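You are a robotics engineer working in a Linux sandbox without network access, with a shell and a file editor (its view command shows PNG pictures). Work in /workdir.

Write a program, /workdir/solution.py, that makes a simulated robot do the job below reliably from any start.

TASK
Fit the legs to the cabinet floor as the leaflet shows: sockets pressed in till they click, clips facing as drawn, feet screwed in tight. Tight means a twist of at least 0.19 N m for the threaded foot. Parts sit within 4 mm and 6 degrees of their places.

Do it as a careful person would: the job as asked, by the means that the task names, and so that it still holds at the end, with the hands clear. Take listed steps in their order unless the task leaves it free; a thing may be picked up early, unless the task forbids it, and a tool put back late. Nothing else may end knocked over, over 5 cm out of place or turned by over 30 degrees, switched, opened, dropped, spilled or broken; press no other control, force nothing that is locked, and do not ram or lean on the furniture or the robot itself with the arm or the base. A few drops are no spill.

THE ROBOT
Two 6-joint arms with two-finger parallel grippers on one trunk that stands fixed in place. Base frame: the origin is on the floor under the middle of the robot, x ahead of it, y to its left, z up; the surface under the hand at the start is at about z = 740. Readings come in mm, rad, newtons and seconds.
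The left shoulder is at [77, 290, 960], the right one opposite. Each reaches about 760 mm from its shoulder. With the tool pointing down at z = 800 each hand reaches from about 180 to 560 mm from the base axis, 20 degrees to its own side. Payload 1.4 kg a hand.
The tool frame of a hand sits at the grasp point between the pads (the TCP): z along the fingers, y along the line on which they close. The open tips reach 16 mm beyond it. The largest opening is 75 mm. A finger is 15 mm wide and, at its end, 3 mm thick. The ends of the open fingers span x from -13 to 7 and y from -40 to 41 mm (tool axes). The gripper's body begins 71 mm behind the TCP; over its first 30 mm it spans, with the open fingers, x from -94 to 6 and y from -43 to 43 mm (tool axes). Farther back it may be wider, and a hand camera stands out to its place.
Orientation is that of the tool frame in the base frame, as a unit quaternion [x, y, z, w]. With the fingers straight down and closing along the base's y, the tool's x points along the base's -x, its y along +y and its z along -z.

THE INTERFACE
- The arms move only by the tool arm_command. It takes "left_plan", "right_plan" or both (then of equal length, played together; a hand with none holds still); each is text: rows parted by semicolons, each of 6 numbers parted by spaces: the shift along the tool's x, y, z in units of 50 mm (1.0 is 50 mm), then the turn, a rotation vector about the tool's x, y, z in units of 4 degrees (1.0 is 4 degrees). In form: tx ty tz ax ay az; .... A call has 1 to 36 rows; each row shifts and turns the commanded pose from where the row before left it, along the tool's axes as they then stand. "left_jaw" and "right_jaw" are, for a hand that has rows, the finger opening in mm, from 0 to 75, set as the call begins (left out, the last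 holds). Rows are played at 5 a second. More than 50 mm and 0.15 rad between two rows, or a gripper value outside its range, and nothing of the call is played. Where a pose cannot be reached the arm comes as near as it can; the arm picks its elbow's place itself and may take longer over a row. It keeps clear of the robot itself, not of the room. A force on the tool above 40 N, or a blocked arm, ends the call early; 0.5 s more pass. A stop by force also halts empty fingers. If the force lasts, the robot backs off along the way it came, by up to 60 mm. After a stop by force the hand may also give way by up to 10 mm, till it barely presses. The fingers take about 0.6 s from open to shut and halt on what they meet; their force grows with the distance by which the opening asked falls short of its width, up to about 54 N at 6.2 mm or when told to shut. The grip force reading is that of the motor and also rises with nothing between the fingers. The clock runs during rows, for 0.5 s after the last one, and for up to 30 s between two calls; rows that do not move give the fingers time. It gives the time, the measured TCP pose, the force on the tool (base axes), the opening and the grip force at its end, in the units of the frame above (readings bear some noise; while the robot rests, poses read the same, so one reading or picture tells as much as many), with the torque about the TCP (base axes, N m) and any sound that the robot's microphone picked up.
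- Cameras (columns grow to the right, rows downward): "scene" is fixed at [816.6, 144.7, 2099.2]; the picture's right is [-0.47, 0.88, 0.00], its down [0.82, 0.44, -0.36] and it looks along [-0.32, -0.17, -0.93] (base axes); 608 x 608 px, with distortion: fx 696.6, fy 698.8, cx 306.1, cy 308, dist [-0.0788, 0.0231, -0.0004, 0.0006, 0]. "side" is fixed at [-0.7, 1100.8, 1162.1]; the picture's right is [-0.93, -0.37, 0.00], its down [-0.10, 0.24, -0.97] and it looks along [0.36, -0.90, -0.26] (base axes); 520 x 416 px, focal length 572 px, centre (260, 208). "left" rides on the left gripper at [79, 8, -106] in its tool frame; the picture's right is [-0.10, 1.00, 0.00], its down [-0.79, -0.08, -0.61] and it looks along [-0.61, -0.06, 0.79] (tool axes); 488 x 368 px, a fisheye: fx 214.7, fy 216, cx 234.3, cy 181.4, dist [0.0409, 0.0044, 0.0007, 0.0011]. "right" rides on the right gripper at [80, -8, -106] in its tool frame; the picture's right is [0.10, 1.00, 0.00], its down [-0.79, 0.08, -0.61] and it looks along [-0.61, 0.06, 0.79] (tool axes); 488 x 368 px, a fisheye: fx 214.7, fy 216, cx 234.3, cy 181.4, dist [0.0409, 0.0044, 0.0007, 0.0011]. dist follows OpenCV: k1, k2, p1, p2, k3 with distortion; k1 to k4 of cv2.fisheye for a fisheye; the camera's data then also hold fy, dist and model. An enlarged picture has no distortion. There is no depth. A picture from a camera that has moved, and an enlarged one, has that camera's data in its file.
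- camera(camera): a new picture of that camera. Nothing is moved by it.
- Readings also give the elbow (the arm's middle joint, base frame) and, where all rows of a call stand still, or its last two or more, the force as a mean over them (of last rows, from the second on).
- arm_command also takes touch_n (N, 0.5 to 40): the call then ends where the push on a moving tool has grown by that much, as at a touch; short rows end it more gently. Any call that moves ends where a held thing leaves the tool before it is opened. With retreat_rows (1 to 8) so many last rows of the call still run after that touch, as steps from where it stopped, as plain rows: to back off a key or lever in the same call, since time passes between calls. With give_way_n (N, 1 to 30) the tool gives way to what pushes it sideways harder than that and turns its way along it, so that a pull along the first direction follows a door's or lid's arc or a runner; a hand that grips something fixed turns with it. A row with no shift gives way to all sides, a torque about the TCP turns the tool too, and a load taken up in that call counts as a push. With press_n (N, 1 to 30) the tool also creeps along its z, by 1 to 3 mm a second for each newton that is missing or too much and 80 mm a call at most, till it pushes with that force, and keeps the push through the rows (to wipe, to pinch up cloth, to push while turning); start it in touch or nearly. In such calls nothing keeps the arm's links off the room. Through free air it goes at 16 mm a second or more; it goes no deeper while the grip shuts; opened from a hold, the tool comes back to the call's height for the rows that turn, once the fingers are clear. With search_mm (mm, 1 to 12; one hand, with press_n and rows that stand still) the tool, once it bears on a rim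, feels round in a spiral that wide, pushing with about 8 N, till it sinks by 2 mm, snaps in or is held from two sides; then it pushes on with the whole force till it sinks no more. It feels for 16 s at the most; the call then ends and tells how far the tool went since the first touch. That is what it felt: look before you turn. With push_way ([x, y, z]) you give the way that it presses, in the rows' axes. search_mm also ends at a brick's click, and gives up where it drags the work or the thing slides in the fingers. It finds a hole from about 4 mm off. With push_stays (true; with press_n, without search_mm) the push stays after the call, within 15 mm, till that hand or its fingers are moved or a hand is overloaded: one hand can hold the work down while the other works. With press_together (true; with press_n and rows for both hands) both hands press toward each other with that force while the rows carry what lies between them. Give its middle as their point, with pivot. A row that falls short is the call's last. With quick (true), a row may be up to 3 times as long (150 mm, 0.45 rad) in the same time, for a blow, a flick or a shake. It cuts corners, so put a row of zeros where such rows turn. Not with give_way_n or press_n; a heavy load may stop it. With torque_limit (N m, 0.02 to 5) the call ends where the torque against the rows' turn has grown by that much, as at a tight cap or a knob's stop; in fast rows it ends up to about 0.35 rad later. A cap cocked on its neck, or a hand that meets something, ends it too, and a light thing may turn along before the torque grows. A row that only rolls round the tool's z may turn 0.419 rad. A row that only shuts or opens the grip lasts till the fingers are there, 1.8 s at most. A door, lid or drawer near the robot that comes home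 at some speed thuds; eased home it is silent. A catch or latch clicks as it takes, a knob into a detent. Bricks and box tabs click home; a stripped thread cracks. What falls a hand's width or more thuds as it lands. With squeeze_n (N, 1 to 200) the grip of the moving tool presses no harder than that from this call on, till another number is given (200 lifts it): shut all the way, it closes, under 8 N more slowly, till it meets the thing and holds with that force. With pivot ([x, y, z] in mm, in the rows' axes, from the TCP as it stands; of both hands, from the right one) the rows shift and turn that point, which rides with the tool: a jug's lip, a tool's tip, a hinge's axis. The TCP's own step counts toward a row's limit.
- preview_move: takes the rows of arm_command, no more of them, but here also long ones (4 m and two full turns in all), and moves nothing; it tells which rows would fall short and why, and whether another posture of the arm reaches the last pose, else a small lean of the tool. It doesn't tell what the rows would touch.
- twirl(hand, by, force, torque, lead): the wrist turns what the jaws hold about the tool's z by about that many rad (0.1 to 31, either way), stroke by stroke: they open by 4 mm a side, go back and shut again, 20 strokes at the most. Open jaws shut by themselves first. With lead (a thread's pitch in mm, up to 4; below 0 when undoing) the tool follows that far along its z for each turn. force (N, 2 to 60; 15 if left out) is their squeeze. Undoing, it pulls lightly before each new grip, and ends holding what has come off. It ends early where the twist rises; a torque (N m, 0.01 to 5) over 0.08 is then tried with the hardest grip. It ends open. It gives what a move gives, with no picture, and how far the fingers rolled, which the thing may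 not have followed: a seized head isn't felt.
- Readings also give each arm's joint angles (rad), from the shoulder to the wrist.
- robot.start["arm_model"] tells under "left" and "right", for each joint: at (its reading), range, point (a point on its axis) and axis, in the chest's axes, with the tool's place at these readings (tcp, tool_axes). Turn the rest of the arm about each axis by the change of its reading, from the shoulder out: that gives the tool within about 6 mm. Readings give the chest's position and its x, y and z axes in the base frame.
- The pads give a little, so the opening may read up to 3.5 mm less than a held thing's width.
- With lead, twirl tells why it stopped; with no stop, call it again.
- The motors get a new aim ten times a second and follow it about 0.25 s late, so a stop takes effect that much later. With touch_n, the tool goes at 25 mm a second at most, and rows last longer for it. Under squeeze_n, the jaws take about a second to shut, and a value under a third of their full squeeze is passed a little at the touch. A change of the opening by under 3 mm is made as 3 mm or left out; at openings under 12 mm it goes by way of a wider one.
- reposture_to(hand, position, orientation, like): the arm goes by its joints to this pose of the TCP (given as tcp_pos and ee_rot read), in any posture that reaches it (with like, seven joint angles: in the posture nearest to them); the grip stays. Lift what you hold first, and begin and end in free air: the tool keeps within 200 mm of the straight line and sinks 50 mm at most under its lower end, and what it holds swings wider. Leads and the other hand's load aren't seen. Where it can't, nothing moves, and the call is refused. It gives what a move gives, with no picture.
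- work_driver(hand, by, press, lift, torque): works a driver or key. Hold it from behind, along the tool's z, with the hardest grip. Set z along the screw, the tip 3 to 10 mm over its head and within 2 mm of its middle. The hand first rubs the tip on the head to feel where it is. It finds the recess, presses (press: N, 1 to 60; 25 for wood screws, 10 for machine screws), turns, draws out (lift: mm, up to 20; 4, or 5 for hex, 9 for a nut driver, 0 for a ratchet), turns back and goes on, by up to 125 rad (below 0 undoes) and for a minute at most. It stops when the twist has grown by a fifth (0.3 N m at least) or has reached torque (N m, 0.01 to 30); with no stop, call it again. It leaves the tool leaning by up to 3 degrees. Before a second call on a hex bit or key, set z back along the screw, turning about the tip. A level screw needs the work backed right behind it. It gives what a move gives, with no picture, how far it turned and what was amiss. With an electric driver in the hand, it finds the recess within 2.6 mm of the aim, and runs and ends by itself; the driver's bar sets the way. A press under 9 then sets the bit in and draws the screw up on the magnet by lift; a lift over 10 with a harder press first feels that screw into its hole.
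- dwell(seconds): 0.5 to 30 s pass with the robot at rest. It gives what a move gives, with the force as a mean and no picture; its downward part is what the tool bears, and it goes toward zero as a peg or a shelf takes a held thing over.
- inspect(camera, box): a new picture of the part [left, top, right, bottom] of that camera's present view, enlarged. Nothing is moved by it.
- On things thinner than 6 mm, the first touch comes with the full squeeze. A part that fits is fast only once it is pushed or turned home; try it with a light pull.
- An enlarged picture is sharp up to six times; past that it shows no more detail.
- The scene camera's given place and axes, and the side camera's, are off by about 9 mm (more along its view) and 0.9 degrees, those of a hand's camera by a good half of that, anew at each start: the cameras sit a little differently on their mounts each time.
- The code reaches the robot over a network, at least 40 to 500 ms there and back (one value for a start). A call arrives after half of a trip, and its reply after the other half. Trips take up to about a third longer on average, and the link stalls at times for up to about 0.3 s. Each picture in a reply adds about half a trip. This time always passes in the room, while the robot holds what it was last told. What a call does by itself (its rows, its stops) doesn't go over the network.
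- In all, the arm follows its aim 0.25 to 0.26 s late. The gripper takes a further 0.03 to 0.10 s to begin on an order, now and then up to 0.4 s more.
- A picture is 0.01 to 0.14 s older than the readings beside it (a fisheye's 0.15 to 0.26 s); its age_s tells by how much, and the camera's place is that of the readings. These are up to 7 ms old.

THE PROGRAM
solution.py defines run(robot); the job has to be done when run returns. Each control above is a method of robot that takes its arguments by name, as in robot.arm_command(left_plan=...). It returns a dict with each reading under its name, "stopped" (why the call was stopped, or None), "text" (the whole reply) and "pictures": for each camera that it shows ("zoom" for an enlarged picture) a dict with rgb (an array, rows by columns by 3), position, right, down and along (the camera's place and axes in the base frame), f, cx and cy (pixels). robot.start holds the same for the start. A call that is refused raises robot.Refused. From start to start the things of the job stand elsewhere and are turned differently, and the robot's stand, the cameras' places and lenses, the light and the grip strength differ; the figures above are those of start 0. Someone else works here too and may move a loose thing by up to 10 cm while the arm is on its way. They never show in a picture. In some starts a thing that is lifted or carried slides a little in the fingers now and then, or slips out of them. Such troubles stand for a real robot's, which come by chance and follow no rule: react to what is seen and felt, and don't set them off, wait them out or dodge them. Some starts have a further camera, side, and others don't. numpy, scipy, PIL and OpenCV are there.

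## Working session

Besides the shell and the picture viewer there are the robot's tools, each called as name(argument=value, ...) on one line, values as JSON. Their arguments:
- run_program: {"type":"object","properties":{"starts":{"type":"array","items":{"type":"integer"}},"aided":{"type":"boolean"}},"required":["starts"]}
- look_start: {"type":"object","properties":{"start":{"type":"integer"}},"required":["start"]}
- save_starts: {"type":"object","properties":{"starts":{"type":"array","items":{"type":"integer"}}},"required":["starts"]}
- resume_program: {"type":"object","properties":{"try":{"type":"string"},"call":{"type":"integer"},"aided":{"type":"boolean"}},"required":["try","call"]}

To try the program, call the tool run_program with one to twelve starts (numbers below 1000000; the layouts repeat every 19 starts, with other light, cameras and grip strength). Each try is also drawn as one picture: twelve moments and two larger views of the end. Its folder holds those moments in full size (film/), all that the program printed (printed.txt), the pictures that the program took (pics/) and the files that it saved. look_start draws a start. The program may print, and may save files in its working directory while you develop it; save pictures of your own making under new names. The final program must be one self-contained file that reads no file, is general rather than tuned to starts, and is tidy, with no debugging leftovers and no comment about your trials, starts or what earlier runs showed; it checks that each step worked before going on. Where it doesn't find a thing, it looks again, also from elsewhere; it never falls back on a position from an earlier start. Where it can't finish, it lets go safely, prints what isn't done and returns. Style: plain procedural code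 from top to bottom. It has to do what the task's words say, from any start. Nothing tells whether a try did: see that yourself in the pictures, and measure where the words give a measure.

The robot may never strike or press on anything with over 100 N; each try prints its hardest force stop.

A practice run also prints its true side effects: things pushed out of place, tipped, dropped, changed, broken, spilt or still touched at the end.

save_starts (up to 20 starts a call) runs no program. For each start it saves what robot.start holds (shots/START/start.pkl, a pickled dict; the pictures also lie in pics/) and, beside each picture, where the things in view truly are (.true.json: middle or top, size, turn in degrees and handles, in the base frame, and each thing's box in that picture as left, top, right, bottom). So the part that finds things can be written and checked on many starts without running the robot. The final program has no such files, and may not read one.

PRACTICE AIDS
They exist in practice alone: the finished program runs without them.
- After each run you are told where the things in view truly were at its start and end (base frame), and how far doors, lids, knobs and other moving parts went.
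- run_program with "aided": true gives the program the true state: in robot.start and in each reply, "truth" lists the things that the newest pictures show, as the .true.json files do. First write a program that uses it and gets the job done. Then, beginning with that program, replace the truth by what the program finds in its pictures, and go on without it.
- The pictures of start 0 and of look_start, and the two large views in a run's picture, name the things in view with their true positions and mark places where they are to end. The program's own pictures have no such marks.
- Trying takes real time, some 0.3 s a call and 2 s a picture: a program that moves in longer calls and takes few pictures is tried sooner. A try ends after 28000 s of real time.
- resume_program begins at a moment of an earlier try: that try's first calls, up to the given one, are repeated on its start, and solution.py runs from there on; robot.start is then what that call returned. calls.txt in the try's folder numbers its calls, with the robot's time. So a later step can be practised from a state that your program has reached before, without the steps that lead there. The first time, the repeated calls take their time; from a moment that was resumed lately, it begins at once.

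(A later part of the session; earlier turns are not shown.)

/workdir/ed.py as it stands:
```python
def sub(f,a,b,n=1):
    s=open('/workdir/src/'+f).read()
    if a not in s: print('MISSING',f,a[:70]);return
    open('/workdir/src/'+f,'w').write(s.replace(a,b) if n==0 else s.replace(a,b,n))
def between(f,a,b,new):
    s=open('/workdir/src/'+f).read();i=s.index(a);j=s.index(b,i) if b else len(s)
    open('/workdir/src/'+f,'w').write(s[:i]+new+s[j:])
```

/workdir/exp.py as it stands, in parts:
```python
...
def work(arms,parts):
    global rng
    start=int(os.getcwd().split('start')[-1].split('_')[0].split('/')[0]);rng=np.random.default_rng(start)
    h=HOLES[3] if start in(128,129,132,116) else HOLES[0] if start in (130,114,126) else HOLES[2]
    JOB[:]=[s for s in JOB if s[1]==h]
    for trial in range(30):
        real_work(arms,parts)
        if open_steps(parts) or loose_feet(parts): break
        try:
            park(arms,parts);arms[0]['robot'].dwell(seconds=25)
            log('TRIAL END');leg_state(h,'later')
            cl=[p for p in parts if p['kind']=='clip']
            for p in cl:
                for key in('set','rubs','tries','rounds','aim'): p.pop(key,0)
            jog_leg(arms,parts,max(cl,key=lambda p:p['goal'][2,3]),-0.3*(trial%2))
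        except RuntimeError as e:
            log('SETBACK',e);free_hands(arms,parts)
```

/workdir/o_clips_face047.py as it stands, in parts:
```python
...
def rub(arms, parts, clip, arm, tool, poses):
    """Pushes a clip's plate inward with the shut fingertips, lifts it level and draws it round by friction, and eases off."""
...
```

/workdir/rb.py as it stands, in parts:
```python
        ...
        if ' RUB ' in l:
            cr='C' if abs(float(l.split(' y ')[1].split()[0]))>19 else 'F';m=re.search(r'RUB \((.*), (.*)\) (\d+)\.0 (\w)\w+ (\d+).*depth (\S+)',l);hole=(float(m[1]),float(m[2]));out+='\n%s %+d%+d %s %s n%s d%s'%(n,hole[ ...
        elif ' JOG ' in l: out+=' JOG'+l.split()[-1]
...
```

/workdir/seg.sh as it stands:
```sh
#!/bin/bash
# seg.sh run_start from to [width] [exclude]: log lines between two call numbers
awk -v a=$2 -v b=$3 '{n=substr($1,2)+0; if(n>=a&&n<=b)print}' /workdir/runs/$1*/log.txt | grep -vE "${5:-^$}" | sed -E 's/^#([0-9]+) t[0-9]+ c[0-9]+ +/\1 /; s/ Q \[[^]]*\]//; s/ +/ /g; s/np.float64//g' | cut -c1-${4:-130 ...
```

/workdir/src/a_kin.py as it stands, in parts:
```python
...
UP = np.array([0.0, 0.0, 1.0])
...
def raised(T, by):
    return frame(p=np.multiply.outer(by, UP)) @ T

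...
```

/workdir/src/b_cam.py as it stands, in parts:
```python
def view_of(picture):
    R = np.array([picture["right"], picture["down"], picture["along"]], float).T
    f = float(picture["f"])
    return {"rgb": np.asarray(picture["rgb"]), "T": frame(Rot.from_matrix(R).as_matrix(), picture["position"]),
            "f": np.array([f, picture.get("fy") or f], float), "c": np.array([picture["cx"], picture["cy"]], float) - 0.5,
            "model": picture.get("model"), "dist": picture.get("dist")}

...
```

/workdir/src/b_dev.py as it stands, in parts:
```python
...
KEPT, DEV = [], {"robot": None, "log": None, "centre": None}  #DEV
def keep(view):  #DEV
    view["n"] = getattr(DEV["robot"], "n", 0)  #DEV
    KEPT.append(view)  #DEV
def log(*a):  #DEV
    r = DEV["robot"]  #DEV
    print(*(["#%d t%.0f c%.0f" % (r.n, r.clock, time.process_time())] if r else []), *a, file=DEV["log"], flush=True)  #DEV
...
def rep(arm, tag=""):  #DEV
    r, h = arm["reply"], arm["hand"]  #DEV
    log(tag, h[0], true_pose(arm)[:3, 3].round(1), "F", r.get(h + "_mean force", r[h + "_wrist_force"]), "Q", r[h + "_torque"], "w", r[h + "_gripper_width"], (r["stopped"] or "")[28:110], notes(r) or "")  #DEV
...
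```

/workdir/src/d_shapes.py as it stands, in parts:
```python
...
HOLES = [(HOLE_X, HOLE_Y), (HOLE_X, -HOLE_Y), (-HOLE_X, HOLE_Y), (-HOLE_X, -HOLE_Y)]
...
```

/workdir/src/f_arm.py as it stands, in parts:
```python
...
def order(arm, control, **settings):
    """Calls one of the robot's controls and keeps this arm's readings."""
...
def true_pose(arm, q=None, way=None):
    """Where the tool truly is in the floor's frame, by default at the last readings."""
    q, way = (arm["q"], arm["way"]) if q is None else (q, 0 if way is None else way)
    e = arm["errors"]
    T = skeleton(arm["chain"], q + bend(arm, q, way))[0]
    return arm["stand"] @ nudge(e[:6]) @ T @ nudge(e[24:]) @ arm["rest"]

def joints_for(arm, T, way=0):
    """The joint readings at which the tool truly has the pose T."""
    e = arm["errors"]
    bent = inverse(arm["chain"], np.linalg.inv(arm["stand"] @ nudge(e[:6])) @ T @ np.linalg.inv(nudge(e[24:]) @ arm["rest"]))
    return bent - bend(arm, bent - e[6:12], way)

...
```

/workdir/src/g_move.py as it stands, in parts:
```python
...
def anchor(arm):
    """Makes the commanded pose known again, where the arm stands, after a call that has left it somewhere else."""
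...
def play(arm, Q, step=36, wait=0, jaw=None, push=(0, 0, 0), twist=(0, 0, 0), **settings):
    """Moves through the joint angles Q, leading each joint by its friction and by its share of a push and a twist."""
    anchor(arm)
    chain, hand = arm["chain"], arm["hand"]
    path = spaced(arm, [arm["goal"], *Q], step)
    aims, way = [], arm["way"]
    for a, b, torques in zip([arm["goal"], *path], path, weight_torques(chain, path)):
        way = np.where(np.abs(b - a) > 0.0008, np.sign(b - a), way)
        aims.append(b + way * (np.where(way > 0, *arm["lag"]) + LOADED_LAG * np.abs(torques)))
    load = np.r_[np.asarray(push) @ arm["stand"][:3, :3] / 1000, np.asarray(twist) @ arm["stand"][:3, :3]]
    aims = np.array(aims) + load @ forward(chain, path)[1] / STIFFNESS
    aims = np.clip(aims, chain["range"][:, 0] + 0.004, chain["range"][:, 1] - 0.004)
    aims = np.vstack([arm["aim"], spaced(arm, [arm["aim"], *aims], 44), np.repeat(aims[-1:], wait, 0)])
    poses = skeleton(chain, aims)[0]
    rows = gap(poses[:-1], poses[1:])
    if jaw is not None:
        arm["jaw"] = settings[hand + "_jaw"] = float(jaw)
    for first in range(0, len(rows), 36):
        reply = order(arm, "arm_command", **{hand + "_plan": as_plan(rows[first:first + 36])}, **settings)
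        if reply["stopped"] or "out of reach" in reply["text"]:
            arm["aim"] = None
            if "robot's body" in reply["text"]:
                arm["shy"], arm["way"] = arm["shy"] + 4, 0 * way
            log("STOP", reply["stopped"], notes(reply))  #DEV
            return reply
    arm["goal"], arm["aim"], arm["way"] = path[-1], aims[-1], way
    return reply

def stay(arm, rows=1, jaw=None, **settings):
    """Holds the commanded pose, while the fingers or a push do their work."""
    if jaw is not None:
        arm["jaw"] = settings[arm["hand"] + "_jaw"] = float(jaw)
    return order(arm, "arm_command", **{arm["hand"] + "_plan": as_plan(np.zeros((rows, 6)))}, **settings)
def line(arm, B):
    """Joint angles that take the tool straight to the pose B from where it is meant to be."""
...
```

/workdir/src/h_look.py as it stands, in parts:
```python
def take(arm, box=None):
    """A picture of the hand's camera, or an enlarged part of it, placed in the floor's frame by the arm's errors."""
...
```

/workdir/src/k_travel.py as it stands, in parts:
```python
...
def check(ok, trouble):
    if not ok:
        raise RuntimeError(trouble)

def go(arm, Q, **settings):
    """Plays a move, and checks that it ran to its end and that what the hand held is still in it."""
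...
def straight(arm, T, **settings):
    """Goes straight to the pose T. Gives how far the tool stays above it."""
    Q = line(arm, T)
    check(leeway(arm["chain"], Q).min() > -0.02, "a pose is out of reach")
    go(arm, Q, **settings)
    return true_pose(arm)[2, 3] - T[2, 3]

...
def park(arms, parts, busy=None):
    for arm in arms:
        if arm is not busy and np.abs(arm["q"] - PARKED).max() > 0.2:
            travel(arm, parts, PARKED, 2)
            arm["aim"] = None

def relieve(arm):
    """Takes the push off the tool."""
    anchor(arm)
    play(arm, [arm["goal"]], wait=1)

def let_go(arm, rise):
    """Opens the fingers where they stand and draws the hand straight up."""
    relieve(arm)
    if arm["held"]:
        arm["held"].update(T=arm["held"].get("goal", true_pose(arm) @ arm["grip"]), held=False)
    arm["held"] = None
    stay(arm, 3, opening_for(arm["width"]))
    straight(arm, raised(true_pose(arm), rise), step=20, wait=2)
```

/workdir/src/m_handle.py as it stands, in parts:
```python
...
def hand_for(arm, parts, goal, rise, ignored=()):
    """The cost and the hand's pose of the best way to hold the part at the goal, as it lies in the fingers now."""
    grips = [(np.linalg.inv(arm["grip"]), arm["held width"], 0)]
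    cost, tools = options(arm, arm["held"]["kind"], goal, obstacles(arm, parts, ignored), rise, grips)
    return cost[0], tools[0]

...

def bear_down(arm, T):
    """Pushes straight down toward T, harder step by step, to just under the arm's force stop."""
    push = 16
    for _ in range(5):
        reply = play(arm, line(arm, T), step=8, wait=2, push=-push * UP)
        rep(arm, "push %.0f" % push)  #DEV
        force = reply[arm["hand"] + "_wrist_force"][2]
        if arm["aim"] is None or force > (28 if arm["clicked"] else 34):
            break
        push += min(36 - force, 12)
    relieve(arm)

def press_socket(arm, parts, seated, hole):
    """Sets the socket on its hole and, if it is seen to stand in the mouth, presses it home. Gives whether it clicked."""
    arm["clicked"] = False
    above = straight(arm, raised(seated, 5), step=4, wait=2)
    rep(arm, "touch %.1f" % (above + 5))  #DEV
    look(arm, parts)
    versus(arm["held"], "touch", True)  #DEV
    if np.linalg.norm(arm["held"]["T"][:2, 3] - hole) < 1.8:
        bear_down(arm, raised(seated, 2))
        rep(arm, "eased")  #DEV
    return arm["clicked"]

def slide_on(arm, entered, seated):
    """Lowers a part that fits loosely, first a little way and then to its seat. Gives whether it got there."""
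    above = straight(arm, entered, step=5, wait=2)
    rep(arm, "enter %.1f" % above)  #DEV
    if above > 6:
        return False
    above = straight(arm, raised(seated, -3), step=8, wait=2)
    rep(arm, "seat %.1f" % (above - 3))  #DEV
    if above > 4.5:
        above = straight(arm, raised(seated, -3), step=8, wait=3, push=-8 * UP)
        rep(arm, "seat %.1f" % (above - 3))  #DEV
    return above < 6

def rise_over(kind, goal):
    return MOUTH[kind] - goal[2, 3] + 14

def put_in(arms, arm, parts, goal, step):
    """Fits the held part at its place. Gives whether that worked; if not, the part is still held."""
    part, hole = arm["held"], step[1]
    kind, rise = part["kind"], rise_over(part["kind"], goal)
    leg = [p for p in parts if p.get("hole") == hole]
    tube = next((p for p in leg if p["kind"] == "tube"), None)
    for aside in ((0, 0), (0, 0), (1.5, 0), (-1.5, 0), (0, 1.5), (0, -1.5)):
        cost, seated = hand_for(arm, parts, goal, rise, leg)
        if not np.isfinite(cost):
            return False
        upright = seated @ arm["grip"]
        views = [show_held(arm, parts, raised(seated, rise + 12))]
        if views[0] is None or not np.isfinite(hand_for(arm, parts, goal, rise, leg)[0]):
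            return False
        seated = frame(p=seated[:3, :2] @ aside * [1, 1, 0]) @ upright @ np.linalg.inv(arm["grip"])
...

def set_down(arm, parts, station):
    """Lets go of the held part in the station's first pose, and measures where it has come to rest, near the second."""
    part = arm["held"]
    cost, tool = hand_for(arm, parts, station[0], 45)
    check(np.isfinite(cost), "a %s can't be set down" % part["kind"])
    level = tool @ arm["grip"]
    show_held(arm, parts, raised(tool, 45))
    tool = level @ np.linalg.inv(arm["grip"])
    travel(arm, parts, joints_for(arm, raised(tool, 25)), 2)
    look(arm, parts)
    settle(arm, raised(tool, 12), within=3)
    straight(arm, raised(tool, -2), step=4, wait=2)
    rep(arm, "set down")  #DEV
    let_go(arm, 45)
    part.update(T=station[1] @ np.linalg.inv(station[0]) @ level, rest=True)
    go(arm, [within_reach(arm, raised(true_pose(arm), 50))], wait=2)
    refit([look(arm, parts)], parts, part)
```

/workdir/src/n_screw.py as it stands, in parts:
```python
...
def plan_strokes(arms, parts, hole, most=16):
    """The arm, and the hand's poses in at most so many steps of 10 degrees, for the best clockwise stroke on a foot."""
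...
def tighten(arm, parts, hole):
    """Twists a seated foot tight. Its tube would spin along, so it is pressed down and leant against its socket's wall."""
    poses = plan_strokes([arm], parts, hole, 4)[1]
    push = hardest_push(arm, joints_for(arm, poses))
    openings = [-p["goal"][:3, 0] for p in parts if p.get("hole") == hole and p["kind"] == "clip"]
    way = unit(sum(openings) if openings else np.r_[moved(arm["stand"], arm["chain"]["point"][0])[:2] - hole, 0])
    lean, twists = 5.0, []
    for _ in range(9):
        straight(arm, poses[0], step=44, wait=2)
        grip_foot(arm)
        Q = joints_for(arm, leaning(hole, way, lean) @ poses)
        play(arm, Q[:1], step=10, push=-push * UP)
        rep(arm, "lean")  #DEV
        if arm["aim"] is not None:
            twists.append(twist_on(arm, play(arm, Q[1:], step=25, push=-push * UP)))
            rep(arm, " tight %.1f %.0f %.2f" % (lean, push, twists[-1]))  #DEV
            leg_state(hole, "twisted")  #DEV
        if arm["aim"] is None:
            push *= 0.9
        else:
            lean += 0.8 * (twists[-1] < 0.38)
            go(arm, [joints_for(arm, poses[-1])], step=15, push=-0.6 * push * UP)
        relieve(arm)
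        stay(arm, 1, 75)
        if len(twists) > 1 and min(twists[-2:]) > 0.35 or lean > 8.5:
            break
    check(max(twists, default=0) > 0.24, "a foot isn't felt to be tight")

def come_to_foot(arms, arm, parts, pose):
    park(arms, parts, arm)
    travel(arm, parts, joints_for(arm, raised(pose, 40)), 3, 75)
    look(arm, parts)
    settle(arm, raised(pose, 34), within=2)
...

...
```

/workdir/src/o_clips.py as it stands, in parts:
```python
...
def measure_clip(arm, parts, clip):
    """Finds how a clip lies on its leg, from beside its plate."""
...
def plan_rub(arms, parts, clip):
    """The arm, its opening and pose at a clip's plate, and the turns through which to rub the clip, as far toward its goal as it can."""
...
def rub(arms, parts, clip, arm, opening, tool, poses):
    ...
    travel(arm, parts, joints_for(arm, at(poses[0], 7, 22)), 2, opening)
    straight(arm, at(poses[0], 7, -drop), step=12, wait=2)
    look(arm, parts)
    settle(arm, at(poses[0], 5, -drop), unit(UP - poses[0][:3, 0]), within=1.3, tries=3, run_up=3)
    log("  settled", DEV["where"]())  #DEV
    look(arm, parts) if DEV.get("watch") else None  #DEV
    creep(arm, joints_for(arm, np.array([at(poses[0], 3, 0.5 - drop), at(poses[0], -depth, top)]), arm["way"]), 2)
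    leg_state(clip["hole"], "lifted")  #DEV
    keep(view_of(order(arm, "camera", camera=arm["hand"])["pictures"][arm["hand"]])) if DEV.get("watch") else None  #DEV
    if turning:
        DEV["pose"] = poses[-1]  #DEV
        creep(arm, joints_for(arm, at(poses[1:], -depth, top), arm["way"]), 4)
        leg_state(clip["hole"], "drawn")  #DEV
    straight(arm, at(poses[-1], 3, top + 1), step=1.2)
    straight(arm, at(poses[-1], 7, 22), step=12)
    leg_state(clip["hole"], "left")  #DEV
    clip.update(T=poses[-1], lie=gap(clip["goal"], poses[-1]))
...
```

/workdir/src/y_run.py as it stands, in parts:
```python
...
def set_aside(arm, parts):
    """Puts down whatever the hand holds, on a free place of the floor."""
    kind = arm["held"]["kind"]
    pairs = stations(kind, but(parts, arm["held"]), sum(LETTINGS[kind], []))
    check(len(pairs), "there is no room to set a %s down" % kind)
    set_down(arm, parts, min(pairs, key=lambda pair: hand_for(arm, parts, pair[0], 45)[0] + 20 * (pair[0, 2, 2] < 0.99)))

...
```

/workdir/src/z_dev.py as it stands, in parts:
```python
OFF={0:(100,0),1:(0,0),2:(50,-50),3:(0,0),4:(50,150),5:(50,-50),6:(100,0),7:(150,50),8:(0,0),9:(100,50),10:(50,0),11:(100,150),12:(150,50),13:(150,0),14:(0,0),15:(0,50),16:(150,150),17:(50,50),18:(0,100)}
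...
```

```bash
cd /workdir && python3 - <<'E'
from ed import *
sub('o_clips.py','''keep(view_of(order(arm, "camera", camera=arm["hand"])["pictures"][arm["hand"]])) if DEV''','''take(arm) if DEV''')
sub('g_move.py','''    arm["goal"], arm["aim"], arm["way"] = path[-1], aims[-1], way
    return reply
''','''    arm["goal"], arm["aim"], arm["way"] = path[-1], aims[-1], way
    # A robot that has let off a hard push by itself is no longer commanded to where the rows have led.
    if push[2] < -15 and reply[hand + "_wrist_force"][2] < -0.3 * push[2] - 3:
        arm["aim"] = None
        log("LET OFF", reply[hand + "_wrist_force"])  #DEV
    return reply
''')
between('m_handle.py','def bear_down','def press_socket','''def bear_down(arm, T):
    """Pushes straight down toward T, harder step by step, till a click or to just under the arm's force stop."""
    push = force = 0
    for _ in range(5):
        push += min(36 - force, 12 if push else 16)
        force = play(arm, line(arm, T), step=8, wait=2, push=-push * UP)[arm["hand"] + "_wrist_force"][2]
        rep(arm, "push %.0f" % push)  #DEV
        if arm["aim"] is None or force > (22 if arm["clicked"] else 34):
            break
    relieve(arm, push)

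''')
between('k_travel.py','def relieve','def let_go','''def relieve(arm, push=0):
    """Takes the push off the tool, a hard one in two steps."""
    if push > 25 and arm["aim"] is not None:
        play(arm, [arm["goal"]], push=-0.65 * push * UP)
    anchor(arm)
    play(arm, [arm["goal"]], wait=1)

''')
sub('n_screw.py','go(arm, [joints_for(arm, poses[-1])], step=15, push=-0.6 * push * UP)','play(arm, [joints_for(arm, poses[-1])], step=15, push=-0.65 * push * UP)')
between('m_handle.py','def slide_on','def rise_over','''def slide_on(arm, entered, seated):
    """Lowers a part that fits loosely, first a little way and then to its seat. Gives whether it got there."""
    above = straight(arm, entered, step=5, wait=2)
    rep(arm, "enter %.1f" % above)  #DEV
    if above > 6:
        return False
    for push in (0, 8):
        play(arm, line(arm, raised(seated, -3)), step=8, wait=2 + push // 8, push=-push * UP)
        above = true_pose(arm)[2, 3] - seated[2, 3]
        rep(arm, "seat %.1f" % above)  #DEV
        if above < 1.5:
            break
    return above < 3

''')
sub('m_handle.py','((0, 0), (0, 0), (1.5, 0), (-1.5, 0), (0, 1.5), (0, -1.5))','((0, 0), (0, 0), (2, 0), (-2, 0), (0, 2), (0, -2))')
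between('m_handle.py','def set_down','    level = tool @','''def letting_go(arm, parts, T):
    """The cost and the hand's pose for letting the held part go in pose T, and how far over it the fingers make that be."""
    for drop in (0, 3, 6, 12, 20):
        cost, tool = hand_for(arm, parts, raised(T, drop), 45)
        if np.isfinite(cost):
            break
    return cost + 5 * drop, tool, drop

def set_down(arm, parts, station):
    """Lets go of the held part in the station's first pose, and measures where it has come to rest, near the second."""
    part = arm["held"]
    cost, tool, drop = letting_go(arm, parts, station[0])
    check(np.isfinite(cost), "a %s can't be set down" % part["kind"])
''')
sub('m_handle.py','np.linalg.inv(station[0]) @ level, rest','np.linalg.inv(station[0]) @ raised(level, -drop), rest')
sub('y_run.py','hand_for(arm, parts, pair[0], 45)[0]','letting_go(arm, parts, pair[0])[0]')
s=open('exp.py').read().replace("if p['kind']=='clip']","if p['kind']=='clip' and p.get('hole')]");open('exp.py','w').write(s)
s=open('rb.py').read().replace("""cr='C' if abs(float(l.split(' y ')[1].split()[0]))>19 else 'F'""","""cr='P' if ' o 75' in l else 'T'""");open('rb.py','w').write(s)
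E
cat build.py
grep -n "def raised" -A3 src/*.py; grep -h "seat " runs/041_start*/log.txt | grep -v "(" | awk '{print $5}' | sort -n | tail -12 | tr '\n' ' '
```

```text
import sys,glob
# build.py exp.py  -> dev solution with experiment ; build.py -> dev solution ; build.py final -> stripped
arg=sys.argv[1] if len(sys.argv)>1 else ''
fs=sorted(glob.glob('/workdir/src/[a-w]_*.py'))+([arg] if arg.endswith('.py') else sorted(glob.glob('/workdir/src/[x-z]_*.py')))
if arg.endswith('.py'): fs.insert(-1,'/workdir/xcommon.py')
s=''.join(open(f).read() for f in fs if not(arg=='final' and '_dev' in f))
if arg=='final': s=''.join(l for l in s.splitlines(True) if '#DEV' not in l)
compile(s,'solution.py','exec')
open('/workdir/solution.py','w').write(s);print(len(s.splitlines()),'lines')
src/a_kin.py:39:def raised(T, by):
src/a_kin.py-40-    return frame(p=np.multiply.outer(by, UP)) @ T
src/a_kin.py-41-
src/a_kin.py-42-def drawn_back(T, by):
7.1 7.1 7.2 7.3 7.5 7.5 7.8 8.1 8.1 8.2 8.3 8.3 
```

```bash
cd /workdir && python3 - <<'E'
import re,glob,numpy as np
for key in('push 16',' turn ',' lean [lr]',' tight '):
    z=[]
    for f in glob.glob('runs/041*/log.txt'):
        for l in open(f):
            if re.search(key,l) and ' F [' in l:
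                z.append(float(l.split(' F [')[1].split(']')[0].split(',')[2]))
    print(key,len(z),np.sort(z)[:10],np.median(z))
E
cp dev.json dev.bak; echo '{"until":99,"tmax":4200,"resume":"/workdir/runs/041_start49/ck885.pkl","start":49}' > dev.json; cp exp.py exp_batch.py
cat > exp.py <<'E'
def work(arms,parts):
    DEV.update(watch=1)
    h=HOLES[3]
    clip=[p for p in parts if p['kind']=='clip' and p.get('hole')==h][0]
    park(arms,parts,arms[1]);measure_clip(arms[1],parts,clip)
    plan=plan_rub(arms,parts,clip)
    if plan: rub(arms,parts,clip,*plan)
    foot=[p for p in parts if p['kind']=='foot' and p.get('hole')==HOLES[1]][0]
    arm,poses=plan_strokes(arms,parts,HOLES[1]);come_to_foot(arms,arm,parts,poses[len(poses)//2]);tighten(arm,parts,HOLES[1])
E
python3 build.py
```

```text
push 16 50 [15.35 16.7  16.83 16.86 16.87 16.94 17.09 17.12 17.17 17.22] 18.07
 turn  323 [ 8.6 12.8 12.9 13.2 13.7 13.8 13.8 13.8 13.9 13.9] 15.9
 lean [lr] 89 [ 4.2  4.8  5.6 16.8 18.5 18.7 19.1 19.5 21.7 22.2] 29.9
 tight  86 [ 5.6 20.2 20.3 20.4 20.5 20.6 20.7 20.7 21.3 21.8] 30.75
2006 lines
```

```bash
cd /workdir && python3 - <<'E'
from ed import *
sub('g_move.py','-0.3 * push[2] - 3:','-0.3 * push[2]:')
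E
python3 build.py
```

```text
2006 lines
```

resume_program(try="041_start49", call=885, aided=true)

```text
start 49: the program ran to its end; ended at 1856 s after 69 calls; force stops 0; side effects: none; picture: runs/051_start49/film.png
truly, at the start (base frame, mm): leg tube middle [390.0, 419.0, 804.0], turned -97.0 degrees; leg tube middle [478.0, -217.0, 804.0], turned -90.0 degrees; leg tube middle [479.0, 307.0, 804.0], turned 141.0 degrees; leg tube middle [544.0, -217.0, 804.0], turned -90.0 degrees; kickboard clip middle [331.0, 466.0, 759.0], turned 173.0 degrees; kickboard clip middle [302.0, -315.0, 759.0], turned -92.0 degrees; kickboard clip middle [485.0, 470.0, 759.0], turned 70.0 degrees; kickboard clip middle [367.0, -311.0, 759.0], turned -7.0 degrees; leg socket middle [315.0, 317.0, 772.0], turned -90.0 degrees; threaded foot middle [560.0, 472.0, 774.0], turned 86.0 degrees; leg socket middle [315.0, -227.0, 772.0], turned -90.0 degrees; threaded foot middle [472.0, -300.0, 774.0], turned -90.0 degrees; leg socket middle [400.0, 317.0, 772.0], turned -90.0 degrees; threaded foot middle [555.0, 390.0, 774.0], turned -90.0 degrees; leg socket middle [400.0, -227.0, 772.0], turned -90.0 degrees; threaded foot middle [555.0, -300.0, 774.0], turned -90.0 degrees
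truly, at the end (base frame, mm): leg tube middle [522.0, 205.0, 826.0], turned -22.0 degrees; leg tube middle [521.0, -116.0, 826.0], turned -148.0 degrees; leg tube middle [351.0, 205.0, 826.0], turned -29.0 degrees; leg tube middle [351.0, -116.0, 826.0], turned 139.0 degrees; kickboard clip middle [535.0, 207.0, 809.0], turned 100.0 degrees; kickboard clip middle [339.0, 212.0, 823.0], turned -119.0 degrees; kickboard clip middle [354.0, 217.0, 807.0], turned 169.0 degrees; kickboard clip middle [339.0, -115.0, 807.0], turned -92.0 degrees; leg socket middle [521.0, 204.0, 779.0], turned 172.0 degrees; threaded foot middle [351.0, 205.0, 871.0], turned -110.0 degrees; leg socket middle [521.0, -116.0, 779.0], turned 16.0 degrees; threaded foot middle [521.0, -116.0, 871.0], turned -147.0 degrees; leg socket middle [351.0, 205.0, 779.0], turned -175.0 degrees; threaded foot middle [522.0, 205.0, 871.0], turned 7.0 degrees; leg socket middle [351.0, -115.0, 779.0], turned -160.0 degrees; threaded foot middle [351.0, -116.0, 871.0], turned 153.0 degrees
```

```bash
cd /workdir && ./seg.sh 051_start49 885 960 150 'look|settle |floor'; cp dev.bak dev.json; cp exp_batch.py exp.py; python3 build.py
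```

```text
890 socket [ 0.34 -0.01 0.95] 75 75
890 CLIP 890 (-0.4 0.2 -0.4 | 0.2 14.1 -83.2) 225 259 [106. 0. 194.]
890 plan 3.6
890 RUB (-85.0, -160.0) 800.0 right 10 x [-0.73 0.64 0.23] z [-0.3 0. -0.95] o 0 depth 1.4,0.0 drop 6.2 (-0.4 0.2 -0.4 | 0.2 14.1 -83.2)
896 settled [ 5.9 -0.3 -6.8]
900 creep [ 0. -8. -7. 5. 2. -3.] [-1. 0. 1.3]
901 LEG lifted c(-2 10 z800 t2 y-174) t(-1 -2 z774 t2 y137) f(0 -4 z848 t2 y152)
906 creep [ -3. 0. -11. -12. -2. -1.] [-0.6 2.6 -2. ]
907 LEG drawn c(-12 0 z800 t1 y-91) t(0 -1 z774 t0 y139) f(0 -1 z849 t0 y153)
910 LEG left c(-12 0 z800 t0 y-92) t(0 -1 z774 t0 y139) f(0 -1 z849 t0 y153)
917 lean r [ 70.3 -168.5 877.7] F [1.9, 1.5, 23.3] w 54.1 
918 tight 5.0 28 0.29 r [ 69.3 -166. 872.7] F [-3.4, -1.9, 26.3] w 54.1 
919 LEG twisted t(-3 -1 z773 t4 y13) f(-6 -2 z847 t4 y13)
925 lean r [ 68.6 -168.6 877.1] F [2.0, 1.7, 24.3] w 54.7 
926 tight 5.8 28 0.24 r [ 69.1 -166.2 872.4] F [-2.0, -1.2, 25.7] w 54.7 
927 LEG twisted t(-3 -1 z773 t5 y-27) f(-7 -2 z846 t5 y-26)
933 lean r [ 67.3 -169.6 877.9] F [3.4, 1.9, 23.8] w 55.0 
934 tight 6.6 28 0.32 r [ 67.6 -166.7 873.1] F [-2.9, -1.3, 26.8] w 55.0 
935 LEG twisted t(-3 -1 z773 t5 y-66) f(-6 -3 z847 t5 y-66)
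941 lean r [ 65.8 -170.8 876.9] F [3.7, 2.0, 22.6] w 54.7 
942 tight 7.4 28 0.37 r [ 65.7 -167.8 871.8] F [-3.0, -0.9, 25.8] w 54.7 
943 LEG twisted t(-3 -2 z772 t6 y-106) f(-7 -3 z845 t6 y-105)
949 lean r [ 64.2 -170.7 875.8] F [4.1, 2.2, 23.2] w 54.1 
950 tight 8.2 28 0.36 r [ 64.2 -168.1 871.1] F [-3.1, -1.1, 26.2] w 54.1 
951 LEG twisted t(-4 -2 z773 t7 y-146) f(-9 -4 z846 t7 y-145)
954 END
2006 lines
```

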